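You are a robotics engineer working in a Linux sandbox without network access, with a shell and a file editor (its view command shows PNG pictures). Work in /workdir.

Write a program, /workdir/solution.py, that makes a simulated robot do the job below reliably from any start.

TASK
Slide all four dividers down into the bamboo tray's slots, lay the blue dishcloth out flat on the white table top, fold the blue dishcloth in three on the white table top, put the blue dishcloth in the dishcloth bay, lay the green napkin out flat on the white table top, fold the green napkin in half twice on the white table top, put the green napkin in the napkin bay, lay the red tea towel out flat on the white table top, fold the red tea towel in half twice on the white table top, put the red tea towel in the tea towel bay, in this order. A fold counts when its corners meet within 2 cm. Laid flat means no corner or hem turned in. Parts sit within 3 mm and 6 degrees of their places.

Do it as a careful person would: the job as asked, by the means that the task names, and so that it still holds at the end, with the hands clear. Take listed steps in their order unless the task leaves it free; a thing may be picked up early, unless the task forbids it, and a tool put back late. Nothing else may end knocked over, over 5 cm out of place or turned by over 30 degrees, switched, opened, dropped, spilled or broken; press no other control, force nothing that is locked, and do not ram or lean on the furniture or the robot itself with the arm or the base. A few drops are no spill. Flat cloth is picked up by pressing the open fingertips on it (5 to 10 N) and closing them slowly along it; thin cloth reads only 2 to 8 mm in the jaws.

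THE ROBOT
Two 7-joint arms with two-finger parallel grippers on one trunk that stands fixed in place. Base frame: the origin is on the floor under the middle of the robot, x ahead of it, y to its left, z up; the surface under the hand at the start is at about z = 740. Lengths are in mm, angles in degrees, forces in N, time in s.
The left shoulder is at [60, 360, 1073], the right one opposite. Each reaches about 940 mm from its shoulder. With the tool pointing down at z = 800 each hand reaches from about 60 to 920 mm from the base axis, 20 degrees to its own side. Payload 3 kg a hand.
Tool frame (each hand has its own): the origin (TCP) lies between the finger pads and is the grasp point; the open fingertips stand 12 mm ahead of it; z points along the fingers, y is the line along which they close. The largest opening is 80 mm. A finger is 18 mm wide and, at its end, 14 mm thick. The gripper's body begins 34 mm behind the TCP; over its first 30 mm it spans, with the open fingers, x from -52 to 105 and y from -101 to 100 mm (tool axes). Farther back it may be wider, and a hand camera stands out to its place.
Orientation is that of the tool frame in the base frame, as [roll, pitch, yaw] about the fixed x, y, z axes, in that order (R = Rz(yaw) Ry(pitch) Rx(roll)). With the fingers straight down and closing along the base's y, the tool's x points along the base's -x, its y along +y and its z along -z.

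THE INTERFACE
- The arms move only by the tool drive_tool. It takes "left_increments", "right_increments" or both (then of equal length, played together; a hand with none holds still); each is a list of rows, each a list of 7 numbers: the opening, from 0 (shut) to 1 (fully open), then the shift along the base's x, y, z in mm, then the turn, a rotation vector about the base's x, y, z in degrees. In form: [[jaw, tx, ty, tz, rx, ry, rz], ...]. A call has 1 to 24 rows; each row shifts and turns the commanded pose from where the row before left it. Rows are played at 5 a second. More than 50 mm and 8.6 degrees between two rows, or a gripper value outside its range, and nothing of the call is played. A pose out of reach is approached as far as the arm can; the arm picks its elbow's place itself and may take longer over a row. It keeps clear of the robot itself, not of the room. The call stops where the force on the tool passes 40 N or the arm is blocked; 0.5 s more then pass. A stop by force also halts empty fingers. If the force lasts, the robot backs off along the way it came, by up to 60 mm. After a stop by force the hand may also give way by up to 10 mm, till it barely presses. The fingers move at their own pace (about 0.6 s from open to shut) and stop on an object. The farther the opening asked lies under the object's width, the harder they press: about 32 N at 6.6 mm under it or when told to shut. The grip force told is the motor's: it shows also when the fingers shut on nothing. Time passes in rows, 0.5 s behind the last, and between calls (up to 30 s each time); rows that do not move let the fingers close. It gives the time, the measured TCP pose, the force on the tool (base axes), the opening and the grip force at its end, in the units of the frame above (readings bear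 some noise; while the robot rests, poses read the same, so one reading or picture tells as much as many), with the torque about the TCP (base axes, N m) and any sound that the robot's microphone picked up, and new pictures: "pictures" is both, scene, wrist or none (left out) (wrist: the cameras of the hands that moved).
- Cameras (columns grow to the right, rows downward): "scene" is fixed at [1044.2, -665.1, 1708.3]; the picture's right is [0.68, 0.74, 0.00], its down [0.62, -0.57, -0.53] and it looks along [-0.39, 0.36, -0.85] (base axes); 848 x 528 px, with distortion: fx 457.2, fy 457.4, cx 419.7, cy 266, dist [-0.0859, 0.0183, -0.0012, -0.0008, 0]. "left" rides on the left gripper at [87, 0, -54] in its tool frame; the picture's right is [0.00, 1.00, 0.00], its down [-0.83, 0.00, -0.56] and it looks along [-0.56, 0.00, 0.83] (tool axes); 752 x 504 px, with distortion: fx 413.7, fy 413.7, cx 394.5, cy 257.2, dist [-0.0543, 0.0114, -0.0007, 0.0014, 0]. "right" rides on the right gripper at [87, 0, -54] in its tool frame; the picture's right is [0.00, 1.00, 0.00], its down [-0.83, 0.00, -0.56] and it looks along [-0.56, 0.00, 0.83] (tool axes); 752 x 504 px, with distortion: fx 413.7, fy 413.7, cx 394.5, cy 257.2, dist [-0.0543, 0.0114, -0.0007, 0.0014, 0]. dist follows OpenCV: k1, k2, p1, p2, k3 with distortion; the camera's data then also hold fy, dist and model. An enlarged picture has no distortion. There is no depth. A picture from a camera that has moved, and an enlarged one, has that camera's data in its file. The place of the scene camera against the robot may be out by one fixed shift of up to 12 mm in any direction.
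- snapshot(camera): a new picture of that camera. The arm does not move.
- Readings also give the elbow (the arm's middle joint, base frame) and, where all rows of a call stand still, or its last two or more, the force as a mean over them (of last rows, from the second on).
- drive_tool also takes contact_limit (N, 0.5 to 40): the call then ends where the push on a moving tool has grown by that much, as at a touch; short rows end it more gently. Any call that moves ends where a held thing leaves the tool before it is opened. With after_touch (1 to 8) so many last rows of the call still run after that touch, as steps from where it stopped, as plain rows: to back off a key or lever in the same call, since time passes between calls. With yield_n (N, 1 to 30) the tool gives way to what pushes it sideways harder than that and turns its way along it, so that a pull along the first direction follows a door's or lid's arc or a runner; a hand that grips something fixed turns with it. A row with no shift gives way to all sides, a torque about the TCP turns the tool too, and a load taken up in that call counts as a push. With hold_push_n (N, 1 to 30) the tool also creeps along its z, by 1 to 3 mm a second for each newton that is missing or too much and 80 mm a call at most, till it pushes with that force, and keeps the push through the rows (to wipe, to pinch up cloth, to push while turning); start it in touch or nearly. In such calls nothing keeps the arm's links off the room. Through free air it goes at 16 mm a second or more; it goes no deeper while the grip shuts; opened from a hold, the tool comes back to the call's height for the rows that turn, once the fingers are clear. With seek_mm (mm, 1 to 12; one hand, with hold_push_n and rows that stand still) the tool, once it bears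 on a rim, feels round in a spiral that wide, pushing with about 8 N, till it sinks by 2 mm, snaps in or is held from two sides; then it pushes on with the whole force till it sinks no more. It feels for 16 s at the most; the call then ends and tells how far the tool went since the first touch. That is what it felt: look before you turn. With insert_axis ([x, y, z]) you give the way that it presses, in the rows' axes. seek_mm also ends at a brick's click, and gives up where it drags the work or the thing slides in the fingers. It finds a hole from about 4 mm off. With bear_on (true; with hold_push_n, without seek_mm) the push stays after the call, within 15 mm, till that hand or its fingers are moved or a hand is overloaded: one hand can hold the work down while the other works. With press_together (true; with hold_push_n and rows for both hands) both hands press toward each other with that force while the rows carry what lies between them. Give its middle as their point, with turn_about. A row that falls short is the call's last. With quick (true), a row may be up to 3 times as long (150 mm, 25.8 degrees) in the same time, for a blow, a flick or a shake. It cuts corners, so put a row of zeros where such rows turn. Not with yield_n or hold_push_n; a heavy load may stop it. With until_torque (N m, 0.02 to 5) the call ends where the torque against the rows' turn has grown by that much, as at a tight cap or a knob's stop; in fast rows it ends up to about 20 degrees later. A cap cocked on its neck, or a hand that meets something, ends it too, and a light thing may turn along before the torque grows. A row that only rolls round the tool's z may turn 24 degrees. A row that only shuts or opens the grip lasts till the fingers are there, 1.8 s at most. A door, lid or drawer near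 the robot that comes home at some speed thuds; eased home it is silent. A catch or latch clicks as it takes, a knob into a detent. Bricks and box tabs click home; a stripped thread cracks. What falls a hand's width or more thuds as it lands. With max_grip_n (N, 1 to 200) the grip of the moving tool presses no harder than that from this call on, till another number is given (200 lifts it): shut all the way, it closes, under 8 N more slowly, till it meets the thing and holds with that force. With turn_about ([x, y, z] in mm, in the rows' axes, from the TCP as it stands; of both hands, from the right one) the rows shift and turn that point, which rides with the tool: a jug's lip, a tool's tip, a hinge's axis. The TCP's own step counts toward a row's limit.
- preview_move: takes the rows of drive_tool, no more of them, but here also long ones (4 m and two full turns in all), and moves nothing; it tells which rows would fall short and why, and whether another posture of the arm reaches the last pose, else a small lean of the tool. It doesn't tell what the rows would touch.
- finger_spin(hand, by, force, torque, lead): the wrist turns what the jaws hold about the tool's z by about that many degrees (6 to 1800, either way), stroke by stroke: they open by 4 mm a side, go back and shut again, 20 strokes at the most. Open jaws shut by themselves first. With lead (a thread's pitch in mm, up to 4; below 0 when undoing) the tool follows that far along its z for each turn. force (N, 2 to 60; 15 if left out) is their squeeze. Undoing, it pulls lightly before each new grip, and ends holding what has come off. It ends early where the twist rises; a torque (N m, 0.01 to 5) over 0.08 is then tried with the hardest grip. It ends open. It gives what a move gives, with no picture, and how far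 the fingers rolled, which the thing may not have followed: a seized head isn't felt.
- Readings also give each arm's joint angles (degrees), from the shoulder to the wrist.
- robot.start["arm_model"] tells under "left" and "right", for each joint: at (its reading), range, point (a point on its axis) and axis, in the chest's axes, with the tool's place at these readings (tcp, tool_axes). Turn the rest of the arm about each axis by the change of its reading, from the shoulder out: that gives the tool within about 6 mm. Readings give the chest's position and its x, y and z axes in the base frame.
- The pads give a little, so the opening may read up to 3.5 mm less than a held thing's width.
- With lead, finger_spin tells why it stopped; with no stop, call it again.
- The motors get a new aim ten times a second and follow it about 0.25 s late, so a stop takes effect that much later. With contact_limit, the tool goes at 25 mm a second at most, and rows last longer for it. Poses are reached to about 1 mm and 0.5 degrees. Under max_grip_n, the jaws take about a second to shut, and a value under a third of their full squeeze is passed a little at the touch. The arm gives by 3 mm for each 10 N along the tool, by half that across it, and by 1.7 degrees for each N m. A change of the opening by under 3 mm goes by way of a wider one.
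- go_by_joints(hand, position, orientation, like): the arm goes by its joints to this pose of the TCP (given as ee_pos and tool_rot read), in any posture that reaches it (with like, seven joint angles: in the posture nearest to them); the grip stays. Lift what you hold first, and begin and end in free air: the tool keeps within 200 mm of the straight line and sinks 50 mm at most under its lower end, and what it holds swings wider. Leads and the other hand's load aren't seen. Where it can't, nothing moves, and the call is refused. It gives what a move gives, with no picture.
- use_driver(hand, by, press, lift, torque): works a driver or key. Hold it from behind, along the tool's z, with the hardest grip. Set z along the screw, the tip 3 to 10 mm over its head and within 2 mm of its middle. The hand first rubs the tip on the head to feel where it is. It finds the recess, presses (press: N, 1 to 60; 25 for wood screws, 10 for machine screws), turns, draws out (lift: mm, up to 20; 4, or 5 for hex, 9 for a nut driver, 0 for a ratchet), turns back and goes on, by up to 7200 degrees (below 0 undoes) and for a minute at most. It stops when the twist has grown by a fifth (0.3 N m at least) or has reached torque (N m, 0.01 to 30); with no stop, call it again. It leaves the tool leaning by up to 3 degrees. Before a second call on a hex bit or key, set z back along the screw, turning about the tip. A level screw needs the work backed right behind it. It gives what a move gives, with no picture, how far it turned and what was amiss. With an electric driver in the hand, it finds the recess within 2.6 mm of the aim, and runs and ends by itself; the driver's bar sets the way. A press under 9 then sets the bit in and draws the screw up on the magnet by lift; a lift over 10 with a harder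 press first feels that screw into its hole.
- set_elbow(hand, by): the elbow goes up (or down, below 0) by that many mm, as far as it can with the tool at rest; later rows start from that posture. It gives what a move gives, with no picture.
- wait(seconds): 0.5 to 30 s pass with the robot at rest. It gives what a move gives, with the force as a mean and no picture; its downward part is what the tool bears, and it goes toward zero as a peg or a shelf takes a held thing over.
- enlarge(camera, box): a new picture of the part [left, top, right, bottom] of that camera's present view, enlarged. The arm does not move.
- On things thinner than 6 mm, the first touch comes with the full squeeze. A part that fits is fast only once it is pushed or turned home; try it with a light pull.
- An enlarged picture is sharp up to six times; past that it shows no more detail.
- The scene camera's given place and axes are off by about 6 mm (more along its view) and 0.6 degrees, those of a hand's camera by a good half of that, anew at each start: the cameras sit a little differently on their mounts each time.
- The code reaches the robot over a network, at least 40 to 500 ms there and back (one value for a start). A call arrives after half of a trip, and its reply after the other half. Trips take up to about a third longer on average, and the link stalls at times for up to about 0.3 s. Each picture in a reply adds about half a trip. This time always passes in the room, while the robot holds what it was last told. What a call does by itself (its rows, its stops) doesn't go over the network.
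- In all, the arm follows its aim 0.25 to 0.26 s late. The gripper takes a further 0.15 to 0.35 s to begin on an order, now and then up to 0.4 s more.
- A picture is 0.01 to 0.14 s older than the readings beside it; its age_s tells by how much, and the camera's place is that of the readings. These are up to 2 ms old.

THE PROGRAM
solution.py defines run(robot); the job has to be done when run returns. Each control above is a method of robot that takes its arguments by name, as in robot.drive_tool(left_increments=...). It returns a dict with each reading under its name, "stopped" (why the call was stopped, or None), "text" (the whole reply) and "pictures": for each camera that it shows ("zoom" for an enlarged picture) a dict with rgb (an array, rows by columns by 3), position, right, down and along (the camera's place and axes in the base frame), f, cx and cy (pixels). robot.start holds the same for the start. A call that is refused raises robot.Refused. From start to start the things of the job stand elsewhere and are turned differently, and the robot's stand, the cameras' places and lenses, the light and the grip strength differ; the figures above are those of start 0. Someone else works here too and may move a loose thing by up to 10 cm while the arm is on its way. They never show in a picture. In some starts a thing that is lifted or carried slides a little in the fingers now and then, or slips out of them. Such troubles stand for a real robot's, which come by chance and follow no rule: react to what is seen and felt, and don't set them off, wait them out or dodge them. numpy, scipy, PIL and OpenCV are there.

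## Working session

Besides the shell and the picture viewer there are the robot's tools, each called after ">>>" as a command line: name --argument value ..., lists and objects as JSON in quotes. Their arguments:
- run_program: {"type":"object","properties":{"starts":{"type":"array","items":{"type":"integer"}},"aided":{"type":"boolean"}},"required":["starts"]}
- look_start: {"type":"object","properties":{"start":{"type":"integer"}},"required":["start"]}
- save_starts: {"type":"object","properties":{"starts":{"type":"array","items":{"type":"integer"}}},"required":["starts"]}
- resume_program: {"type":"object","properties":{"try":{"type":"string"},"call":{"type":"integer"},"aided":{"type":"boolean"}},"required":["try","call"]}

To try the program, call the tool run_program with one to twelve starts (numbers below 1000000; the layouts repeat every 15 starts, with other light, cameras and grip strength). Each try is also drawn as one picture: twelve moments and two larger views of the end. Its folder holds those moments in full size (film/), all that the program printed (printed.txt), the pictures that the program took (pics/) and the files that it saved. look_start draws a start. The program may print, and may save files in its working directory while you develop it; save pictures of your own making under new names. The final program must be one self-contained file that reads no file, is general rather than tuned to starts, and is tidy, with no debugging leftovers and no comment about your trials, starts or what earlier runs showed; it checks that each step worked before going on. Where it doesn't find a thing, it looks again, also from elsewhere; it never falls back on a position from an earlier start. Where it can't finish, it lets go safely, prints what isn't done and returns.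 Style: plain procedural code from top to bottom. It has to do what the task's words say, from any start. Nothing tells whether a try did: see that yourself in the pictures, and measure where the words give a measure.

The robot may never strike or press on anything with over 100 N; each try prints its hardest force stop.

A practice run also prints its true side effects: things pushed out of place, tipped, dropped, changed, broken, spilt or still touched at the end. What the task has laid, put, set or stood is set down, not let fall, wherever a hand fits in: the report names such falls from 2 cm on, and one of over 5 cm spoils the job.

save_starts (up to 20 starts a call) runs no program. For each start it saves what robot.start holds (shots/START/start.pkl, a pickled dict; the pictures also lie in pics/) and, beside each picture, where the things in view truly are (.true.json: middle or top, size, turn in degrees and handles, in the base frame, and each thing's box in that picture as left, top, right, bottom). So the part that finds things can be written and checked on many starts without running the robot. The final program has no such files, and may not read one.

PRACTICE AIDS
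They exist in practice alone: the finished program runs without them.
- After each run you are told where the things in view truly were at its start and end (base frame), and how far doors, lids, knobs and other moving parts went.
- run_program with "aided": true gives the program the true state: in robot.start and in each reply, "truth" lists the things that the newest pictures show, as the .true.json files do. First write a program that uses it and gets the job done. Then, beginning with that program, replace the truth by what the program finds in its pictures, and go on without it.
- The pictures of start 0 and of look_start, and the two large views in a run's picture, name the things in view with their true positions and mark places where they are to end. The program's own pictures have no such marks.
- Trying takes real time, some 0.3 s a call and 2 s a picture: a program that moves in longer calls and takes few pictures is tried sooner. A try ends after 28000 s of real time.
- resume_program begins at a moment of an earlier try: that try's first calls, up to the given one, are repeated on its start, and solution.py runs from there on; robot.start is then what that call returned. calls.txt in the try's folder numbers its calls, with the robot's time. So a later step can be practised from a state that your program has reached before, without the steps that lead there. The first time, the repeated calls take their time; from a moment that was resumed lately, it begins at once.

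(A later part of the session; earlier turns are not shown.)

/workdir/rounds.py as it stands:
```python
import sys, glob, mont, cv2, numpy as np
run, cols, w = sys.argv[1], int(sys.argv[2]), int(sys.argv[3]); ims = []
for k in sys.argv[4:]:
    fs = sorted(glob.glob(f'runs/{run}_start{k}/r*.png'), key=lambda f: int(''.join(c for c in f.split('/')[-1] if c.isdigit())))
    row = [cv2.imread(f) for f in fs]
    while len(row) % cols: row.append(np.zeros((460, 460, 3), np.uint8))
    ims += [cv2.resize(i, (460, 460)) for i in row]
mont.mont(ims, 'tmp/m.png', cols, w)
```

>>> run_program --starts '[48,49,50,51,52,53,54,55,56,57,58,59]' --aided true

```text
start 48: the program ran to its end; ended at 304 s after 95 calls; force stops 1, the hardest at 40 N; side effects: wl divider0 on the floor; wl divider1 on the floor; wl divider2 on the floor; picture: runs/013_start48/film.png
truly, at the start (base frame, mm): tray divider middle [541.0, -120.0, 760.0], turned -78.0 degrees; tray divider middle [614.0, -92.0, 760.0], turned -92.0 degrees; tray divider middle [669.0, -19.0, 760.0], turned 87.0 degrees; tray divider middle [838.0, -93.0, 760.0], turned -64.0 degrees; blue dishcloth middle [570.0, 202.0, 756.0]; white table top top [820.0, -100.0, 740.0], turned -90.0 degrees; dishcloth bay top [575.0, -455.0, 745.0], turned -90.0 degrees; green napkin middle [791.0, 194.0, 757.0]; napkin bay top [725.0, -455.0, 745.0], turned -90.0 degrees; red tea towel middle [697.0, 456.0, 760.0]; tea towel bay top [902.0, -455.0, 745.0], turned -90.0 degrees; bamboo drawer tray middle [752.0, -455.0, 763.0], turned -90.0 degrees
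truly, at the end (base frame, mm): tray divider middle [416.0, -142.0, 6.0], turned -113.0 degrees; tray divider middle [253.0, -244.0, 6.0], turned -123.0 degrees; tray divider middle [761.0, -89.0, 746.0], turned -64.0 degrees; blue dishcloth middle [680.0, 18.0, 761.0]; white table top top [820.0, -100.0, 740.0], turned -90.0 degrees; dishcloth bay top [575.0, -455.0, 745.0], turned -90.0 degrees; green napkin middle [902.0, 427.0, 757.0]; napkin bay top [725.0, -455.0, 745.0], turned -90.0 degrees; red tea towel middle [697.0, 456.0, 760.0]; tea towel bay top [902.0, -455.0, 745.0], turned -90.0 degrees; bamboo drawer tray middle [752.0, -455.0, 763.0], turned -90.0 degrees

start 49: the program ran to its end; ended at 276 s after 91 calls; force stops 1, the hardest at 40 N; side effects: none; picture: runs/013_start49/film.png
truly, at the start (base frame, mm): tray divider middle [543.0, -125.0, 760.0], turned 101.0 degrees; tray divider middle [653.0, -8.0, 760.0], turned -85.0 degrees; tray divider middle [880.0, -132.0, 760.0], turned 75.0 degrees; tray divider middle [764.0, -117.0, 760.0], turned -99.0 degrees; blue dishcloth middle [558.0, 220.0, 754.0]; white table top top [820.0, -100.0, 740.0], turned -90.0 degrees; dishcloth bay top [575.0, -455.0, 745.0], turned -90.0 degrees; green napkin middle [827.0, 188.0, 755.0]; napkin bay top [725.0, -455.0, 745.0], turned -90.0 degrees; red tea towel middle [676.0, 466.0, 760.0]; tea towel bay top [902.0, -455.0, 745.0], turned -90.0 degrees
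truly, at the end (base frame, mm): tray divider middle [476.0, -149.0, 746.0], turned 103.0 degrees; tray divider middle [623.0, -9.0, 746.0], turned -89.0 degrees; tray divider middle [805.0, -113.0, 746.0], turned 65.0 degrees; tray divider middle [731.0, -107.0, 746.0], turned -102.0 degrees; blue dishcloth middle [803.0, -489.0, 768.0]; white table top top [820.0, -100.0, 740.0], turned -90.0 degrees; dishcloth bay top [575.0, -455.0, 745.0], turned -90.0 degrees; green napkin middle [593.0, -7.0, 748.0]; napkin bay top [725.0, -455.0, 745.0], turned -90.0 degrees; red tea towel middle [676.0, 466.0, 760.0]; tea towel bay top [902.0, -455.0, 745.0], turned -90.0 degrees

start 50: the program ran to its end; ended at 287 s after 95 calls; force stops 0; side effects: none; picture: runs/013_start50/film.png
truly, at the start (base frame, mm): tray divider middle [511.0, -106.0, 760.0], turned -91.0 degrees; tray divider middle [818.0, -99.0, 760.0], turned 80.0 degrees; tray divider middle [674.0, -126.0, 760.0], turned -80.0 degrees; tray divider middle [758.0, -97.0, 760.0], turned -88.0 degrees; blue dishcloth middle [561.0, 207.0, 754.0]; white table top top [820.0, -100.0, 740.0], turned -90.0 degrees; dishcloth bay top [575.0, -455.0, 745.0], turned -90.0 degrees; green napkin middle [839.0, 221.0, 756.0]; napkin bay top [725.0, -455.0, 745.0], turned -90.0 degrees; red tea towel middle [704.0, 440.0, 760.0]; tea towel bay top [902.0, -455.0, 745.0], turned -90.0 degrees; bamboo drawer tray middle [752.0, -455.0, 763.0], turned -90.0 degrees
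truly, at the end (base frame, mm): tray divider middle [481.0, -117.0, 746.0], turned -94.0 degrees; tray divider middle [796.0, -97.0, 746.0], turned 82.0 degrees; tray divider middle [654.0, -127.0, 746.0], turned -84.0 degrees; tray divider middle [735.0, -97.0, 746.0], turned -90.0 degrees; blue dishcloth middle [793.0, -507.0, 762.0]; white table top top [820.0, -100.0, 740.0], turned -90.0 degrees; dishcloth bay top [575.0, -455.0, 745.0], turned -90.0 degrees; green napkin middle [796.0, -517.0, 795.0]; napkin bay top [725.0, -455.0, 745.0], turned -90.0 degrees; red tea towel middle [589.0, 51.0, 745.0]; tea towel bay top [902.0, -455.0, 745.0], turned -90.0 degrees; bamboo drawer tray middle [752.0, -455.0, 763.0], turned -90.0 degrees

start 51: the program ran to its end; ended at 196 s after 65 calls; force stops 0; side effects: wl divider0 on the floor; wl divider1 on the floor; picture: runs/013_start51/film.png
truly, at the start (base frame, mm): tray divider middle [546.0, -111.0, 760.0], turned -90.0 degrees; tray divider middle [592.0, -90.0, 760.0], turned -86.0 degrees; tray divider middle [672.0, -117.0, 760.0], turned 106.0 degrees; tray divider middle [787.0, -122.0, 760.0], turned 94.0 degrees; blue dishcloth middle [570.0, 202.0, 756.0]; white table top top [820.0, -100.0, 740.0], turned -90.0 degrees; dishcloth bay top [575.0, -455.0, 745.0], turned -90.0 degrees; green napkin middle [791.0, 194.0, 757.0]; napkin bay top [725.0, -455.0, 745.0], turned -90.0 degrees; red tea towel middle [682.0, 435.0, 761.0]; tea towel bay top [902.0, -455.0, 745.0], turned -90.0 degrees
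truly, at the end (base frame, mm): tray divider middle [428.0, -131.0, 6.0], turned -101.0 degrees; tray divider middle [645.0, -123.0, 746.0], turned 101.0 degrees; tray divider middle [719.0, -135.0, 746.0], turned 108.0 degrees; blue dishcloth middle [748.0, 62.0, 763.0]; white table top top [820.0, -100.0, 740.0], turned -90.0 degrees; dishcloth bay top [575.0, -455.0, 745.0], turned -90.0 degrees; green napkin middle [911.0, 435.0, 758.0]; napkin bay top [725.0, -455.0, 745.0], turned -90.0 degrees; red tea towel middle [682.0, 435.0, 761.0]; tea towel bay top [902.0, -455.0, 745.0], turned -90.0 degrees; bamboo drawer tray middle [752.0, -455.0, 763.0], turned -90.0 degrees

start 52: the program ran to its end; ended at 275 s after 84 calls; force stops 0; side effects: none; picture: runs/013_start52/film.png
truly, at the start (base frame, mm): tray divider middle [542.0, -163.0, 760.0], turned -100.0 degrees; tray divider middle [637.0, -81.0, 760.0], turned -93.0 degrees; tray divider middle [835.0, -141.0, 760.0], turned -89.0 degrees; tray divider middle [715.0, -115.0, 760.0], turned -91.0 degrees; blue dishcloth middle [554.0, 134.0, 755.0]; white table top top [820.0, -150.0, 740.0], turned -90.0 degrees; dishcloth bay top [575.0, -505.0, 745.0], turned -90.0 degrees; green napkin middle [803.0, 166.0, 759.0]; napkin bay top [725.0, -505.0, 745.0], turned -90.0 degrees; red tea towel middle [648.0, 387.0, 761.0]; tea towel bay top [902.0, -505.0, 745.0], turned -90.0 degrees; bamboo drawer tray middle [752.0, -505.0, 763.0], turned -90.0 degrees
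truly, at the end (base frame, mm): tray divider middle [475.0, -176.0, 746.0], turned -91.0 degrees; tray divider middle [642.0, -81.0, 746.0], turned -87.0 degrees; tray divider middle [811.0, -141.0, 746.0], turned -90.0 degrees; tray divider middle [688.0, -115.0, 746.0], turned -89.0 degrees; blue dishcloth middle [797.0, -545.0, 770.0]; white table top top [820.0, -150.0, 740.0], turned -90.0 degrees; dishcloth bay top [575.0, -505.0, 745.0], turned -90.0 degrees; green napkin middle [599.0, -24.0, 749.0]; napkin bay top [725.0, -505.0, 745.0], turned -90.0 degrees; red tea towel middle [648.0, 387.0, 761.0]; tea towel bay top [902.0, -505.0, 745.0], turned -90.0 degrees

start 53: the program ran to its end; ended at 268 s after 83 calls; force stops 0; side effects: wl divider0 on the floor; wl divider1 on the floor; wl divider2 on the floor; picture: runs/013_start53/film.png
truly, at the start (base frame, mm): tray divider middle [537.0, -195.0, 760.0], turned -102.0 degrees; tray divider middle [627.0, -202.0, 760.0], turned -96.0 degrees; tray divider middle [675.0, -210.0, 760.0], turned -90.0 degrees; tray divider middle [869.0, -225.0, 760.0], turned -109.0 degrees; blue dishcloth middle [570.0, 102.0, 756.0]; white table top top [820.0, -200.0, 740.0], turned -90.0 degrees; dishcloth bay top [575.0, -555.0, 745.0], turned -90.0 degrees; green napkin middle [791.0, 94.0, 757.0]; napkin bay top [725.0, -555.0, 745.0], turned -90.0 degrees; red tea towel middle [736.0, 334.0, 761.0]; tea towel bay top [902.0, -555.0, 745.0], turned -90.0 degrees
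truly, at the end (base frame, mm): tray divider middle [118.0, -255.0, 6.0], turned -158.0 degrees; tray divider middle [334.0, -222.0, 12.0], turned -92.0 degrees; tray divider middle [376.0, -218.0, 6.0], turned -92.0 degrees; tray divider middle [820.0, -218.0, 746.0], turned -109.0 degrees; blue dishcloth middle [814.0, -594.0, 764.0]; white table top top [820.0, -200.0, 740.0], turned -90.0 degrees; dishcloth bay top [575.0, -555.0, 745.0], turned -90.0 degrees; green napkin middle [804.0, -621.0, 792.0]; napkin bay top [725.0, -555.0, 745.0], turned -90.0 degrees; red tea towel middle [585.0, 4.0, 746.0]; tea towel bay top [902.0, -555.0, 745.0], turned -90.0 degrees

start 54: the program ran to its end; ended at 279 s after 93 calls; force stops 1, the hardest at 40 N; side effects: none; picture: runs/013_start54/film.png
truly, at the start (base frame, mm): tray divider middle [658.0, -6.0, 760.0], turned 97.0 degrees; tray divider middle [600.0, -85.0, 760.0], turned -89.0 degrees; tray divider middle [865.0, -127.0, 760.0], turned 106.0 degrees; tray divider middle [730.0, -85.0, 760.0], turned -93.0 degrees; blue dishcloth middle [555.0, 194.0, 754.0]; white table top top [820.0, -100.0, 740.0], turned -90.0 degrees; dishcloth bay top [575.0, -455.0, 745.0], turned -90.0 degrees; green napkin middle [791.0, 194.0, 757.0]; napkin bay top [725.0, -455.0, 745.0], turned -90.0 degrees; red tea towel middle [705.0, 430.0, 760.0]; tea towel bay top [902.0, -455.0, 745.0], turned -90.0 degrees; bamboo drawer tray middle [752.0, -455.0, 763.0], turned -90.0 degrees
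truly, at the end (base frame, mm): tray divider middle [628.0, 1.0, 746.0], turned 87.0 degrees; tray divider middle [485.0, -79.0, 746.0], turned -100.0 degrees; tray divider middle [793.0, -133.0, 746.0], turned 91.0 degrees; tray divider middle [712.0, -84.0, 746.0], turned -93.0 degrees; blue dishcloth middle [601.0, -15.0, 749.0]; white table top top [820.0, -100.0, 740.0], turned -90.0 degrees; dishcloth bay top [575.0, -455.0, 745.0], turned -90.0 degrees; green napkin middle [911.0, 436.0, 759.0]; napkin bay top [725.0, -455.0, 745.0], turned -90.0 degrees; red tea towel middle [705.0, 430.0, 760.0]; tea towel bay top [902.0, -455.0, 745.0], turned -90.0 degrees

start 55: the program ran to its end; ended at 296 s after 93 calls; force stops 0; side effects: wl divider0 on the floor; wl divider1 on the floor; picture: runs/013_start55/film.png
truly, at the start (base frame, mm): tray divider middle [531.0, -115.0, 760.0], turned 73.0 degrees; tray divider middle [626.0, -103.0, 760.0], turned -93.0 degrees; tray divider middle [681.0, -104.0, 760.0], turned -89.0 degrees; tray divider middle [745.0, -119.0, 760.0], turned 98.0 degrees; blue dishcloth middle [570.0, 202.0, 756.0]; white table top top [820.0, -100.0, 740.0], turned -90.0 degrees; dishcloth bay top [575.0, -455.0, 745.0], turned -90.0 degrees; green napkin middle [803.0, 169.0, 753.0]; napkin bay top [725.0, -455.0, 745.0], turned -90.0 degrees; red tea towel middle [734.0, 408.0, 758.0]; tea towel bay top [902.0, -455.0, 745.0], turned -90.0 degrees
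truly, at the end (base frame, mm): tray divider middle [276.0, -105.0, 6.0], turned 99.0 degrees; tray divider middle [363.0, -17.0, 13.0], turned -41.0 degrees; tray divider middle [655.0, -110.0, 746.0], turned -91.0 degrees; tray divider middle [706.0, -118.0, 746.0], turned 92.0 degrees; blue dishcloth middle [802.0, -507.0, 767.0]; white table top top [820.0, -100.0, 740.0], turned -90.0 degrees; dishcloth bay top [575.0, -455.0, 745.0], turned -90.0 degrees; green napkin middle [706.0, -104.0, 763.0]; napkin bay top [725.0, -455.0, 745.0], turned -90.0 degrees; red tea towel middle [734.0, 408.0, 758.0]; tea towel bay top [902.0, -455.0, 745.0], turned -90.0 degrees

start 56: the program ran to its end; ended at 253 s after 88 calls; force stops 0; side effects: wl divider1 on the floor; wl divider2 on the floor; wl divider3 on the floor; picture: runs/013_start56/film.png
truly, at the start (base frame, mm): tray divider middle [757.0, -124.0, 760.0], turned -69.0 degrees; tray divider middle [559.0, -124.0, 760.0], turned 106.0 degrees; tray divider middle [675.0, -110.0, 760.0], turned -90.0 degrees; tray divider middle [643.0, -96.0, 760.0], turned -91.0 degrees; blue dishcloth middle [570.0, 202.0, 756.0]; white table top top [820.0, -100.0, 740.0], turned -90.0 degrees; dishcloth bay top [575.0, -455.0, 745.0], turned -90.0 degrees; green napkin middle [791.0, 194.0, 757.0]; napkin bay top [725.0, -455.0, 745.0], turned -90.0 degrees; red tea towel middle [743.0, 432.0, 761.0]; tea towel bay top [902.0, -455.0, 745.0], turned -90.0 degrees; bamboo drawer tray middle [752.0, -455.0, 763.0], turned -90.0 degrees
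truly, at the end (base frame, mm): tray divider middle [657.0, -124.0, 746.0], turned -76.0 degrees; tray divider middle [296.0, -126.0, 6.0], turned 104.0 degrees; tray divider middle [694.0, -135.0, 6.0], turned -98.0 degrees; tray divider middle [434.0, -89.0, 6.0], turned -87.0 degrees; blue dishcloth middle [809.0, -509.0, 762.0]; white table top top [820.0, -100.0, 740.0], turned -90.0 degrees; dishcloth bay top [576.0, -455.0, 745.0], turned -90.0 degrees; green napkin middle [805.0, -511.0, 792.0]; napkin bay top [726.0, -455.0, 745.0], turned -90.0 degrees; red tea towel middle [678.0, 24.0, 756.0]; tea towel bay top [902.0, -455.0, 745.0], turned -90.0 degrees; bamboo drawer tray middle [752.0, -455.0, 763.0], turned -90.0 degrees

start 57: the program ran to its end; ended at 298 s after 103 calls; force stops 0; side effects: wl divider0 on the floor; wl divider1 on the floor; wl divider2 on the floor; picture: runs/013_start57/film.png
truly, at the start (base frame, mm): tray divider middle [561.0, -186.0, 760.0], turned -83.0 degrees; tray divider middle [617.0, -148.0, 760.0], turned -91.0 degrees; tray divider middle [664.0, -155.0, 760.0], turned -95.0 degrees; tray divider middle [851.0, -221.0, 760.0], turned -108.0 degrees; blue dishcloth middle [554.0, 93.0, 755.0]; white table top top [820.0, -200.0, 740.0], turned -90.0 degrees; dishcloth bay top [575.0, -555.0, 745.0], turned -90.0 degrees; green napkin middle [811.0, 87.0, 756.0]; napkin bay top [725.0, -555.0, 745.0], turned -90.0 degrees; red tea towel middle [661.0, 354.0, 760.0]; tea towel bay top [902.0, -555.0, 745.0], turned -90.0 degrees; bamboo drawer tray middle [752.0, -555.0, 763.0], turned -90.0 degrees
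truly, at the end (base frame, mm): tray divider middle [388.0, -171.0, 6.0], turned -83.0 degrees; tray divider middle [317.0, 100.0, 6.0], turned -120.0 degrees; tray divider middle [344.0, -29.0, 18.0], turned -50.0 degrees; tray divider middle [831.0, -215.0, 746.0], turned -108.0 degrees; blue dishcloth middle [637.0, -30.0, 752.0]; white table top top [820.0, -200.0, 740.0], turned -90.0 degrees; dishcloth bay top [575.0, -555.0, 745.0], turned -90.0 degrees; green napkin middle [894.0, 337.0, 761.0]; napkin bay top [725.0, -555.0, 745.0], turned -90.0 degrees; red tea towel middle [661.0, 354.0, 760.0]; tea towel bay top [902.0, -555.0, 745.0], turned -90.0 degrees

start 58: the program ran to its end; ended at 273 s after 98 calls; force stops 0; side effects: wl divider0 on the floor; wl divider1 on the floor; wl divider2 on the floor; wl divider3 on the floor; picture: runs/013_start58/film.png
truly, at the start (base frame, mm): tray divider middle [510.0, -120.0, 760.0], turned -90.0 degrees; tray divider middle [598.0, -109.0, 760.0], turned 68.0 degrees; tray divider middle [475.0, -126.0, 760.0], turned -92.0 degrees; tray divider middle [700.0, -131.0, 760.0], turned -91.0 degrees; blue dishcloth middle [585.0, 197.0, 755.0]; white table top top [820.0, -100.0, 740.0], turned -90.0 degrees; dishcloth bay top [575.0, -455.0, 745.0], turned -90.0 degrees; green napkin middle [835.0, 185.0, 758.0]; napkin bay top [725.0, -455.0, 745.0], turned -90.0 degrees; red tea towel middle [695.0, 436.0, 759.0]; tea towel bay top [902.0, -455.0, 745.0], turned -90.0 degrees; bamboo drawer tray middle [752.0, -455.0, 763.0], turned -90.0 degrees
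truly, at the end (base frame, mm): tray divider middle [278.0, -150.0, 6.0], turned -95.0 degrees; tray divider middle [359.0, -194.0, 6.0], turned 98.0 degrees; tray divider middle [669.0, -240.0, 6.0], turned -156.0 degrees; tray divider middle [395.0, -142.0, 6.0], turned -82.0 degrees; blue dishcloth middle [805.0, -505.0, 766.0]; white table top top [820.0, -100.0, 740.0], turned -90.0 degrees; dishcloth bay top [575.0, -455.0, 745.0], turned -90.0 degrees; green napkin middle [585.0, -14.0, 745.0]; napkin bay top [725.0, -455.0, 745.0], turned -90.0 degrees; red tea towel middle [695.0, 436.0, 759.0]; tea towel bay top [902.0, -455.0, 745.0], turned -90.0 degrees

start 59: the program ran to its end; ended at 280 s after 99 calls; force stops 2, the hardest at 41 N; side effects: none; picture: runs/013_start59/film.png
truly, at the start (base frame, mm): tray divider middle [502.0, -123.0, 760.0], turned -88.0 degrees; tray divider middle [639.0, -80.0, 760.0], turned -67.0 degrees; tray divider middle [867.0, -73.0, 760.0], turned -89.0 degrees; tray divider middle [770.0, -101.0, 760.0], turned -83.0 degrees; blue dishcloth middle [570.0, 202.0, 756.0]; white table top top [820.0, -100.0, 740.0], turned -90.0 degrees; dishcloth bay top [575.0, -455.0, 745.0], turned -90.0 degrees; green napkin middle [816.0, 187.0, 756.0]; napkin bay top [725.0, -455.0, 745.0], turned -90.0 degrees; red tea towel middle [675.0, 426.0, 759.0]; tea towel bay top [902.0, -455.0, 745.0], turned -90.0 degrees; bamboo drawer tray middle [752.0, -455.0, 763.0], turned -90.0 degrees
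truly, at the end (base frame, mm): tray divider middle [475.0, -125.0, 746.0], turned -90.0 degrees; tray divider middle [629.0, -85.0, 746.0], turned -70.0 degrees; tray divider middle [778.0, -74.0, 746.0], turned -88.0 degrees; tray divider middle [736.0, -104.0, 746.0], turned -88.0 degrees; blue dishcloth middle [817.0, -512.0, 761.0]; white table top top [820.0, -100.0, 740.0], turned -90.0 degrees; dishcloth bay top [575.0, -455.0, 745.0], turned -90.0 degrees; green napkin middle [810.0, -498.0, 789.0]; napkin bay top [725.0, -455.0, 745.0], turned -90.0 degrees; red tea towel middle [723.0, 13.0, 750.0]; tea towel bay top [902.0, -455.0, 745.0], turned -90.0 degrees; bamboo drawer tray middle [752.0, -455.0, 763.0], turned -90.0 degrees
```

```bash
cd /workdir; for d in runs/013_*; do echo == $d; grep -v "calibrated\|] left\|smoothed\|laid\|hung" $d/notes.txt | sed 's/np.float64//g; s/stopped in row.*//; s/  */ /g' | cut -c1-130; tail -n 2 $d/printed.txt | cut -c1-200; done
```

```text
== runs/013_start48
[18] blue dishcloth gap 38 press 0 61.9
[19] round 0 64.8 area 33965 [194.75 133.68 206.14 222.98] [20.96 33.29]
[23] pinch 38 0 [756.6 6. ] [756.5 7.9 0. ] 2.7
[27] round 1 89.2 area 35822 [199.81 137.69 204.07 228.5 ] [21.49 19.88]
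[31] pinch 38 0 [755.8 6.1] [755.7 7.4 6.3] 7.1
[36] round 2 118.9 area 31929 [242.41 179.48 169.62 196.12] [25.45 41.06]
[36] grip [ 3. 53.] 24
[40] pinch 38 0 [757.9 6.1 756.7 5.6] [757.8 7.9 6.1 757.9 6.3 6.7] 7.6
[42] stretched 202 235 [(3.0, -2.1), (6.4, 1.1)] 
[46] round 3 151.0 area 46615 [226.11 242.02 150.27 263.43] [8.32 6.33]
[46] grip [ 1. 26.] 21
[50] pinch 38 0 [757.2 6.8 755.9 7.1] [757.5 6.7 8. 756.2 6.2 3.8] 8.0
[52] stretched 230 247 [(6.5, -2.7), (3.8, 3.0)] 
[56] round 4 183.8 area 46331 [226.57 244.35 144.06 265.18] [12.47 8.87]
[56] grip [1. 1.] 20
[60] pinch 38 0 [757.7 5.6 755.7 7.3] [757.7 6.3 7.4 756. 7.1 4.8] 7.8
[62] stretched 222 239 [(6.8, -2.4), (2.3, 2.4)] 
[66] round 5 215.6 area 50208 [249.69 248.56 150.92 264.71] [11.11 6.3 ]
[66] grip [ 1. 26.] 19
[70] pinch 48 0 [756.8 5.5 755.7 6.8] [757. 7.9 7.1 755.7 7.6 8.8] 7.3
[72] stretched 221 232 [(6.0, -1.4), (6.1, 1.5)] 
[76] round 6 245.6 area 60507 [247.23 249.15 241.57 246.26] [5.8 6.09]
[80] pinch 38 0 [755.5 5.1 755.9 7.6] [755.9 6.7 4.4 756. 7. 4.3] 3.7
[85] fold3 273.4 area 21557 [ 91.36 262.79 78.03 250.35] [5.74 6.18] [ 641.29 -110.35 732.47 -104.6 663.15 148.88 586.57 133.95]
[89] pinch 48 0 [766.6 7.9] [766.7 7.5 7.3] 3.6
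[90] carried 7.1
[95] moved 303.5 area 24474 [198.95 166.12 173.99 140.94] [42.19 65.85] [ 597.63 -25.59 780.35 -104.3 781.01 61.82 615.11 114.26]
== runs/013_start49
[19] green napkin gap 38 press 0 60.7
[20] round 0 65.0 area 20969 [159.1 301.29 184.51 63.62] [26.65 48.94]
[24] pinch 38 0 [753.6 7.4] [753.6 7. 1.9] 2.5
[29] round 1 90.1 area 49791 [281.18 152.62 224.03 276.82] [15.58 32.26]
[29] grip [ 1. 26.] 20
[33] pinch 38 0 [765.3 8.4 753.7 5.8] [765.7 6.4 0. 753.8 5.7 2.3] 7.6
[36] round 2 116.5 area 46283 [257.7 146.07 221.22 279.2 ] [13.06 26.95]
[36] grip [ 1. 26.] 20
[40] pinch 48 0 [765.1 7. 753.7 6.8] [765.3 7.6 1.9 753.9 8.9 2.1] 2.7
[42] stretched 219 229 [(1.9, -2.0), (2.1, 2.9)] 
[46] round 3 141.9 area 52924 [244.79 255.55 168.05 264.81] [13.98 15.14]
[46] grip [1. 1.] 15
[50] pinch 38 0 [765.4 6.4 753.3 6.9] [754.7 6.6 1.6 753.4 7. 2.4] 7.5
[55] round 4 166.5 area 21141 [229.94 118.64 80.1 203.09] [26.35 23.42]
[55] grip [-27. -2.] 21
[59] pinch 38 0 [767. 7.7 765.4 5.5] [766. 7.1 3. 764.8 6. 1.2] 7.3
[64] round 5 191.9 area 23498 [217.17 158.3 217.17 158.3 ] [63.21 87.52]
[64] grip [-26. -1.] 30
[68] pinch 38 0 [764.9 7.1 766.1 7.1] [755.8 8. 8.2 766.1 8. 2.2] 11.6
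[70] stretched 179 181 [(2.8, -1.7), (2.1, 1.6)] 
[74] round 6 225.4 area 36796 [217.36 151.25 201.06 204.18] [12.42 5.67]
[74] grip [-25. -0.] 25
[78] pinch 38 0 [754. 6. 753.7 6.9] [753.7 7.8 4.1 754.2 6.5 1.9] 7.3
[80] stretched 178 192 [(4.1, -1.0), (1.9, 0.9)] 
[84] round 7 255.4 area 35164 [182.22 155.86 204.88 215.89] [10.01 8.46]
[84] grip [-50. 50.] 35
[88] pinch 38 0 [754.5 5.9 764.2 5.9] [754.7 5.5 3.8 764.3 8.3 0.2] 6.9
[91] round 8 276.2 area 35234 [182.86 153.53 209.58 215.02] [ 7.74 11.03]
== runs/013_start50
[21] red tea towel gap 38 press 0 81.5
[22] round 0 85.4 area 17395 [109.24 231.05 52.62 228.3 ] [22.76 26.67]
[26] pinch 38 0 [756. 5.4] [755.9 7. 3.4] 6.7
[31] round 1 112.0 area 37547 [183.04 383.56 58.05 314.76] [35.85 56.18]
[31] grip [0. 0.] 15
[35] pinch 38 0 [754.3 6.5 764.1 6.4] [754.9 7.9 2.6 764.3 6.9 2. ] 7.1
[37] stretched 302 392 [(2.1, -2.3), (2.0, 2.1)] 
[41] round 2 143.1 area 52571 [126.29 267.74 221.53 392.19] [20.9 10.18]
[41] grip [-24. 26.] 29
[45] pinch 38 0 [754.2 6.4 754.7 6.8] [754.6 6.1 3.9 754.8 8.9 2. ] 7.5
[47] stretched 350 402 [(1.7, -1.6), (2.0, 2.2)] 
[51] round 3 173.6 area 65218 [111.47 355.63 252.93 393.41] [14.64 7.16]
[51] grip [-26. -1.] 25
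[55] pinch 38 0 [753.9 7.7 763.9 7.3] [753.9 7.2 2.1 764. 7.6 0. ] 2.8
[58] round 4 189.5 area 67114 [117.75 362.35 251.31 395.4 ] [11.85 6.12]
[58] grip [-26. -1.] 19
[62] pinch 48 0 [754.1 3.4 764.1 6.5] [753.9 7.4 2.3 764.2 7.2 0.2] 3.4
[65] round 5 204.6 area 67454 [117.03 366.43 254.03 395.22] [ 9.85 11.55]
[65] grip [-55. 20.] 47
[69] pinch 48 0 [753.9 7.5 754.3 7.9] [754. 6.7 2.2 754.4 6.8 2.8] 3.5
[71] stretched 322 340 [(2.2, -1.9), (2.8, 3.1)] 
[75] round 6 231.0 area 45327 [108.8 379.32 193.2 314.9 ] [29.91 41.66]
[75] grip [10. 60.] 48
[79] pinch 38 0 [754.4 7.3 754.1 7.2] [754.7 7.3 1.9 754.2 8.5 1.8] 2.9
[81] stretched 238 251 [(1.9, -4.0), (1.3, 2.8)] 
[85] round 7 258.1 area 81615 [262.61 362.42 189.38 371.77] [18.5 9.22]
[85] grip [ 2. 52.] 37
[89] pinch 38 0 [754.5 7.7 765.5 7.2] [754.6 6.9 1.7 765.7 8. 2.2] 2.9
[91] stretched 294 364 [(1.6, -1.5), (2.2, 3.6)] 
[95] round 8 287.0 area 57010 [254.23 382.42 254.23 382.42] [116.64 165.03]
== runs/013_start51
[17] blue dishcloth gap 48 press 0 53.4
[18] round 0 56.4 area 28670 [226.54 211.68 150.01 119.7 ] [22.3 19.53]
[22] pinch 48 0 [760.6 6.4] [760.5 7. 0. ] 2.4
[26] round 1 79.4 area 29578 [236.94 219.6 140.49 128.76] [26.17 26.74]
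[30] pinch 58 0 [760.3 5.9] [760.2 8.7 2.9] 3.6
[35] round 2 105.8 area 31106 [116.14 319.91 232.26 124.09] [18.5 28.52]
[35] grip [-23. 52.] 28
[39] pinch 48 0 [755.5 6.7 765.9 7.6] [755.3 7.7 6. 757.3 8.2 6.4] 7.2
[41] stretched 178 248 [(3.5, -2.9), (2.2, 2.2)] 
[46] round 3 139.7 area 60543 [239.8 250.58 244.66 249.42] [6.58 5.46]
[50] pinch 48 0 [755.8 7.5 766.8 7.2] [755.4 6.7 6.1 767.7 5.2 6.5] 7.8
[55] fold3 169.6 area 20879 [ 81.77 260.76 81.1 249.71] [4.31 4.56] [729.87 -89.49 806.29 -60.39 714.96 183.85 643.8 144.93]
[59] pinch 58 0 [762.9 6.9] [763.6 7. 13.6] 3.2
[60] carried 13.5
[65] moved 196.0 area 15123 [168.41 134.39 78.02 133.85] [15.23 26.76] [731.06 -34.23 859.86 74.26 744.5 143.19 685.84 91.75]
== runs/013_start52
[17] green napkin gap 48 press 0 60.5
[18] round 0 64.1 area 17616 [151.07 191.15 151.07 191.15] [71.99 66.58]
[22] pinch 48 0 [753.7 6.7] [753.8 7.7 2.2] 2.4
[27] round 1 89.2 area 38664 [211.57 250.5 211.57 250.5 ] [ 83.08 115.59]
[27] grip [ 1. 26.] 24
[31] pinch 48 0 [756.1 7.3 765.1 8.6] [753.4 7.8 6.3 765.4 7.3 0.1] 7.6
[34] round 2 113.2 area 40030 [170.47 215.62 237.63 261.23] [21.32 41.21]
[38] pinch 48 0 [753.5 7. ] [753.5 5.9 1.8] 2.9
[43] round 3 139.8 area 47061 [283.31 127.58 249.35 281.37] [32.34 66.76]
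[43] grip [-25. 25.] 24
[47] pinch 48 0 [759.2 2.7 765.5 7.5] [753.5 8.6 0. 765.7 7.2 5. ] 7.6
[50] round 4 162.4 area 44583 [254.59 126.43 239.12 281.58] [18.12 37.32]
[50] grip [ 1. 26.] 21
[54] pinch 58 0 [753.6 7.2 765.6 7.3] [753.6 8.2 2. 753.9 6.8 0. ] 7.8
[57] round 5 188.5 area 44645 [239.71 131.51 246.5 270.48] [ 8.96 15.84]
[57] grip [ 0. 25.] 22
[61] pinch 58 0 [754.2 6.6 764.9 8.1] [753.7 5.8 2.2 753.9 6. 2.8] 7.7
[63] stretched 219 237 [(2.2, 0.4), (1.6, -0.1)] 
[67] round 6 221.4 area 51423 [196.92 253. 208.73 255.41] [6.02 6.83]
[67] grip [-0. -0.] 17
[71] pinch 48 0 [753.9 8.4 765.2 7. ] [754.1 5.4 5.8 754.2 7.1 0. ] 8.2
[74] round 7 245.0 area 46145 [161.2 252.12 207.92 255.6 ] [7.91 7.51]
[74] grip [-1. -1.] 20
[78] pinch 58 0 [753.8 9. 765.2 6.2] [753.9 7.2 3.3 765.4 7.1 2.7] 6.8
[80] stretched 224 236 [(2.9, -2.3), (2.4, 1.0)] 
[84] round 8 274.9 area 35627 [113.84 259.71 170.13 258.07] [7.82 9.78]
== runs/013_start53
[21] red tea towel gap 48 press 0 87.5
[22] round 0 91.9 area 17840 [107.17 267.44 87.91 185.77] [21.41 28.74]
[26] pinch 48 0 [758.7 2.1] [757.6 6.2 8. ] 7.3
[31] round 1 122.5 area 42283 [365.38 126.18 302.3 165.96] [21.04 38.59]
[31] grip [-24. 51.] 28
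[35] pinch 48 0 [796.1 0.2 770.6 0.2] [787.8 0.7 0. 756.4 6.8 2.7] 2.8
[38] round 2 140.6 area 41979 [343.33 127.91 301.36 162.57] [23.13 26.05]
[38] grip [-24. 51.] 29
[42] pinch 58 0 [804.1 0.9 773.3 0.2] [796.1 -0.3 0.1 759.3 6.5 2.1] 6.8
[45] round 3 165.5 area 44566 [361.65 126.52 326.07 161.17] [21.96 32.38]
[45] grip [-23. 52.] 29
[49] pinch 68 0 [823.9 0.9 799.3 0.3] [818.1 -0.4 0. 794. -0.6 0. ] 2.0
[52] round 4 180.3 area 44636 [361.99 127.97 325.24 162.56] [23.04 32.78]
[52] grip [-0. -0.] 16
[56] pinch 58 0 [802.5 0.6 769.8 0.4] [799.3 -0.1 0.2 768.5 0. 0.1] 1.8
[59] round 5 195.0 area 43689 [355.99 133.57 328.43 148.69] [23.81 29.54]
[59] grip [-23. 52.] 30
[63] pinch 68 0 [825.3 0.4 800.3 1. ] [821.3 -0.3 0. 794.7 -0.1 0. ] 2.1
[66] round 6 210.9 area 43663 [357.8 130.13 326.81 151.1 ] [23.28 30.16]
[66] grip [ 6. 56.] 38
[70] pinch 48 0 [753.9 6.6 755.5 6.7] [754. 6.1 7.1 755.7 7.7 7.9] 8.2
[72] stretched 288 315 [(2.5, -3.2), (1.9, 3.5)] 
[76] round 7 244.7 area 49611 [168.22 196.11 221.37 409.41] [26.64 11.14]
[76] grip [-53. -3.] 31
[80] pinch 48 0 [754.8 6.8 754.9 4.2] [755. 7.1 0. 755.2 6.4 7.6] 7.1
[83] round 8 268.1 area 49877 [201.57 177.91 216.69 434.4 ] [27.5 21.67]
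== runs/013_start54
[18] blue dishcloth gap 38 press 3 60.9
[19] round 0 63.7 area 27632 [128.23 201.94 218.04 143.97] [27.38 30.59]
[23] pinch 38 0 [766.8 7.5] [767.6 8.1 0.1] 1.7
[27] round 1 84.7 area 26776 [120.42 193.55 216.35 150.68] [26.56 27.51]
[31] pinch 38 0 [766.5 5.6] [766.8 6.6 0. ] 2.2
[35] round 2 105.7 area 26184 [126.02 186.08 201.76 153.77] [29.13 22.44]
[39] pinch 38 0 [757. 6.3] [755.9 7. 6.4] 7.7
[45] round 3 136.2 area 29314 [332.17 191.71 155.65 110.72] [11.38 23.56]
[45] grip [ 3. 53.] 23
[49] pinch 38 0 [767.7 7.5 767.1 6.9] [764.2 6.8 0. 768.1 6.9 4. ] 7.6
[52] round 4 159.1 area 29084 [342.45 197.19 148.4 113.81] [14.92 27.46]
[52] grip [ 3. 53.] 28
[56] pinch 48 0 [768.2 6.9 767.5 6.7] [769.3 8.4 2.6 768.4 7.3 6.9] 7.8
[58] stretched 200 232 [(2.3, -1.5), (2.6, 2.3)] 
[63] round 5 192.2 area 51584 [196.4 254.55 218.92 246.79] [6.89 5.54]
[63] grip [-0. -0.] 21
[67] pinch 38 0 [767.7 7.5 769.4 7.8] [768.4 7.7 6.9 769.9 6.6 6.9] 7.2
[69] stretched 229 228 [(6.4, -3.3), (6.2, 1.7)] 
[74] round 6 223.6 area 49791 [207.51 254.75 189.83 246.98] [4.29 4.69]
[74] grip [-0. -0.] 17
[79] pinch 38 1 [758.5 5.2 764. 7.3] [758.2 7.1 6.4 759.9 6.4 4.3] 7.9
[81] stretched 226 236 [(3.4, -3.1), (4.3, 2.4)] 
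[86] round 7 257.8 area 44805 [186.18 253.74 167.36 256.78] [4.24 6.22]
[86] grip [0. 0.] 16
[90] pinch 48 0 [760.7 4.3 766.4 8.1] [757.8 6.8 8.8 758.7 6.7 0.1] 7.6
[93] round 8 279.0 area 40930 [161.16 254.63 164.78 254.22] [5.52 8.78]
== runs/013_start55
[17] green napkin gap 38 press 3 63.7
[18] round 0 68.4 area 22723 [131.52 307.23 245.33 45.33] [48.15 43.36]
[22] pinch 38 0 [753.4 7.5] [753.4 6.9 2.5] 7.2
[28] round 1 101.7 area 38924 [249.57 213.28 197.42 185.72] [21.29 36.08]
[28] grip [1. 1.] 18
[32] pinch 38 0 [766.2 6.6 753.6 3.4] [764.4 6.5 1.8 753.6 7.5 1.7] 2.4
[34] stretched 203 257 [(1.7, -3.2), (1.7, 2.4)] 
[39] round 2 133.5 area 36215 [234.95 239.93 234.95 239.93] [ 97.36 129.3 ]
[43] pinch 38 0 [753.3 5.1] [753.6 8.5 2. ] 3.2
[49] round 3 159.1 area 27116 [174.31 276.79 91.23 241.07] [30.27 62.69]
[49] grip [ 2. 52.] 26
[53] pinch 38 0 [754. 4.4 753.8 8.4] [754.1 6. 1.8 753.4 7. 1.5] 3.1
[55] stretched 240 284 [(1.8, -0.9), (1.6, 1.9)] 
[60] round 4 190.8 area 35852 [233.99 261. 233.99 261. ] [105.43 149.32]
[64] pinch 38 0 [765.7 6. ] [765.8 5.6 0.9] 7.2
[67] round 5 211.8 area 35154 [233.72 258.18 233.72 258.18] [104.96 148.11]
[67] grip [-37. 38.] 63
[71] pinch 48 0 [765.6 6.5 753.9 5.9] [765.9 6.3 2.3 754.3 7. 0. ] 12.1
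[74] round 6 240.1 area 34632 [230.86 244.85 230.86 244.85] [ 97.96 137.79]
[78] pinch 38 0 [753.7 4.6] [753.7 7. 2.2] 2.2
[84] round 7 268.6 area 37647 [266.43 207.18 143.58 235.31] [32.4 70.42]
[84] grip [-1. -1.] 18
[88] pinch 38 0 [765.1 7.1 754.1 6.6] [754.2 7.4 1.2 754.3 7.3 1.8] 7.0
[93] round 8 296.0 area 19698 [164.16 216.48 164.16 216.48] [80.54 77.92]
== runs/013_start56
[21] red tea towel gap 38 press 3 82.2
[22] round 0 86.1 area 21271 [145.33 172.18 88.46 237.28] [25.4 25.78]
[26] pinch 38 0 [757.2 5.6] [757.4 6. 11.2] 3.1
[32] round 1 113.0 area 38011 [204.51 332.45 204.51 332.45] [ 97.08 133.36]
[32] grip [-26. 24.] 29
[36] pinch 38 0 [754. 7.2 754.4 6.6] [754. 5.4 3.7 754.1 7.1 3.1] 7.5
[38] stretched 292 352 [(2.4, -2.5), (2.7, 2.8)] 
[43] round 2 145.6 area 47895 [208.56 380.01 208.56 380.01] [104.12 147.57]
[47] pinch 38 0 [765.5 6.7] [764.6 3.8 0.1] 1.5
[50] round 3 160.9 area 48054 [215.01 381.92 215.01 381.92] [107.42 145.68]
[54] pinch 48 0 [765.6 8.1] [758.1 -0.3 0. ] 2.0
[57] round 4 178.0 area 47184 [213.81 377.54 213.81 377.54] [106.76 154.92]
[61] pinch 58 0 [765.3 6.9] [757.7 0. 0.1] 2.2
[64] round 5 195.0 area 46102 [210.63 377.42 210.63 377.42] [104.54 151.97]
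[68] pinch 48 0 [753.8 7.5] [753.8 7.8 2.5] 2.8
[74] round 6 221.4 area 36444 [442.58 216.94 256.28 90.16] [23.55 80.28]
[74] grip [-1. -1.] 18
[78] pinch 38 0 [772.7 -0.8 801.1 0.1] [766.5 -0.1 0. 794. -0.8 0.2] 2.1
[81] round 7 236.3 area 36268 [439.68 211.79 257.29 91.27] [24.25 76.45]
[81] grip [-0. -0.] 14
[85] pinch 48 0 [802.4 -1.2 828.5 -0.8] [790.8 -0.1 0. 815.3 0.1 0.1] 2.9
[88] round 8 252.8 area 35977 [436.5 204.87 261.9 92.6 ] [26.13 74.94]
== runs/013_start57
[17] blue dishcloth gap 48 press 3 55.9
[18] round 0 58.8 area 30133 [178.22 132.01 174.03 210.4 ] [31.13 13.88]
[22] pinch 48 0 [755.9 6.9] [756.1 6.4 7.4] 7.2
[28] round 1 88.2 area 40280 [215.48 224.56 221.49 163.46] [36.11 25.14]
[28] grip [-25. 25.] 24
[32] pinch 48 0 [762.9 6. 757.3 7.4] [762.8 7.2 2.4 757.3 7.7 7.7] 7.6
[34] stretched 187 246 [(2.2, -1.6), (4.0, 1.7)] 
[39] round 2 120.3 area 44689 [152.84 248.86 205.96 249.2 ] [21.25 3.95]
[39] grip [-53. -3.] 24
[43] pinch 48 0 [756. 6.4 756.5 6.1] [755.7 8.2 7. 756.4 7. 7.6] 7.4
[45] stretched 233 249 [(6.6, -2.1), (5.8, 2.1)] 
[50] round 3 152.9 area 42660 [135.96 244.34 212.33 259.21] [22.15 5.26]
[50] grip [-52. -2.] 23
[54] pinch 48 0 [757.7 8.2 757. 7.8] [758. 7. 5.9 756.9 7.2 9.1] 6.8
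[56] stretched 233 250 [(5.1, -2.6), (4.9, 1.7)] 
[61] round 4 183.9 area 38124 [103.36 239.04 206.48 282.87] [19.77 7.62]
[61] grip [-58. 17.] 44
[65] pinch 58 0 [756. 6. 756.8 5.7] [755.8 7.2 4.8 756.8 7.2 6.5] 3.4
[67] stretched 202 199 [(4.5, -3.3), (6.5, 2.2)] 
[72] round 5 211.4 area 44232 [146.71 248.88 213.95 246.98] [14.55 5.13]
[72] grip [-54. -4.] 23
[76] pinch 48 0 [755.7 5.7 756.9 6. ] [755.7 6.5 7. 757. 7.7 8.2] 7.8
[78] stretched 223 225 [(6.5, -2.2), (7.3, 1.2)] 
[83] round 6 243.2 area 44879 [157.68 247.55 203.88 253.73] [ 8.24 10.71]
[83] grip [-27. -2.] 19
[87] pinch 48 0 [756.8 6.4 757.5 5.2] [756.6 6.6 8.3 758.9 7.6 8. ] 7.6
[89] stretched 232 234 [(0.0, 0.4), (6.1, -1.6)] 
[93] round 7 268.2 area 21720 [115.59 150.57 282.2 129.01] [19.3 18.77]
[97] pinch 48 0 [757.9 5.7] [757.8 7.1 6.8] 7.6
[103] round 8 297.9 area 28657 [175.58 154.57 364.19 135.62] [13.99 29.98]
== runs/013_start58
[13] green napkin gap 48 press 3 45.2
[14] round 0 49.5 area 20319 [ 93.61 195.07 208.28 109.8 ] [29.05 22.99]
[18] pinch 48 0 [753.7 7.9] [753.7 7.3 2. ] 2.3
[24] round 1 75.7 area 49183 [251.78 249.38 149.57 267.54] [22.17 38.02]
[24] grip [0. 0.] 15
[28] pinch 48 0 [753.7 8.8 753.7 8.7] [753.9 8.1 2.2 753.8 6.9 2.3] 2.6
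[30] stretched 211 237 [(2.2, -3.8), (2.3, 3.3)] 
[35] round 2 105.0 area 40426 [226.76 262.69 226.76 262.69] [ 88.3 110.84]
[35] grip [ 0. 25.] 20
[39] pinch 48 0 [753.8 8.6 753.5 7.9] [754. 8.4 2.3 753.6 7.6 1.9] 3.1
[41] stretched 236 246 [(1.9, -2.7), (1.9, 2.0)] 
[46] round 3 132.5 area 37569 [231.53 251.35 231.53 251.35] [ 99.19 127.7 ]
[46] grip [ 1. 26.] 21
[50] pinch 48 0 [753.5 9.3 753.5 9.1] [753.6 6.3 2. 753.6 6.7 2.1] 3.1
[52] stretched 244 262 [(2.0, -3.4), (2.1, 2.5)] 
[57] round 4 159.8 area 33302 [192.26 274.56 192.26 274.56] [ 90.29 127.8 ]
[61] pinch 48 0 [753.8 9.2] [753.9 7.8 2.3] 3.1
[67] round 5 187.2 area 40905 [240.4 247.89 240.4 247.89] [ 91.16 127.55]
[67] grip [0. 0.] 15
[71] pinch 48 0 [753.4 8.7 754.1 7.6] [753.4 6.5 1.7 754.1 9. 1.8] 3.7
[73] stretched 234 284 [(1.6, -2.8), (1.7, 2.6)] 
[78] round 6 214.7 area 37767 [236.99 253.13 236.99 253.13] [105.31 149. ]
[78] grip [0. 0.] 13
[82] pinch 48 0 [753.4 7.8 753.9 7.2] [753.4 7.2 1.5 755.5 6.3 6.3] 11.6
[87] round 7 241.8 area 33207 [198.67 250.99 198.67 250.99] [ 81.36 116.46]
[87] grip [ 0. 25.] 22
[91] pinch 58 0 [754.6 8.9 753.6 8.8] [754.7 5.7 2.8 754.1 7.6 2.5] 6.9
[93] stretched 220 249 [(2.8, -2.2), (2.5, 3.7)] 
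[98] round 8 272.5 area 28263 [168.52 314.93 168.52 314.93] [ 80.26 114.45]
== runs/013_start59
[22] red tea towel gap 48 press 3 83.1
[23] round 0 87.5 area 17084 [100.53 245.54 56.02 229.06] [32.1 13.97]
[27] pinch 48 0 [759.4 5.9] [758.1 6.9 4.2] 2.6
[33] round 1 112.9 area 34363 [111.58 269.93 142.59 341.61] [31.88 35.63]
[33] grip [-53. 22.] 28
[37] pinch 48 0 [755.7 1.7 767.5 6.7] [754.5 5.7 1.3 767.5 6.4 8.3] 3.0
[39] stretched 291 371 [(1.5, -2.7), (8.2, 2.6)] 
[44] round 2 141.0 area 68098 [152.48 333.1 294.83 348.98] [35.96 64.5 ]
[44] grip [1. 1.] 15
[48] pinch 48 0 [765.2 6.8 765.9 6.2] [764.4 7.4 1.6 758.9 9.1 2.3] 2.9
[50] stretched 151 171 [(1.6, -3.1), (2.3, 2.5)] 
[55] round 3 170.8 area 49525 [322.32 203.97 190.96 238.54] [28.36 16.14]
[59] pinch 48 0 [753.5 6.5] [753.6 7.8 2.5] 2.2
[65] round 4 195.4 area 57042 [418.05 142.18 230.98 314.64] [32.44 84.75]
[65] grip [-1. -1.] 19
[69] pinch 48 0 [754. 6.3 754.3 6.3] [754. 8.9 2.4 754.3 7.7 4. ] 3.3
[71] stretched 225 295 [(2.4, -1.8), (4.0, 2.0)] 
[77] round 5 224.2 area 73182 [234.71 384.59 239.34 273.17] [19.22 15.02]
[77] grip [-53. -3.] 25
[81] pinch 48 0 [753.9 7.1 765.7 6. ] [753.9 6.5 2.5 765.8 7.3 3.7] 3.6
[83] stretched 302 345 [(2.5, -3.2), (3.6, 3.6)] 
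[88] round 6 251.2 area 46050 [229.25 346.75 229.25 346.75] [108.67 151.25]
[92] pinch 48 0 [765.1 7.5] [764. 5.4 2.1] 2.2
[99] round 7 280.0 area 63707 [336.38 112.91 398.98 262.29] [16.1 31.27]
```

```bash
cd /workdir && python3 rounds.py 013 9 220 48 51 57 58 53 56
```

```text
(no output)
```

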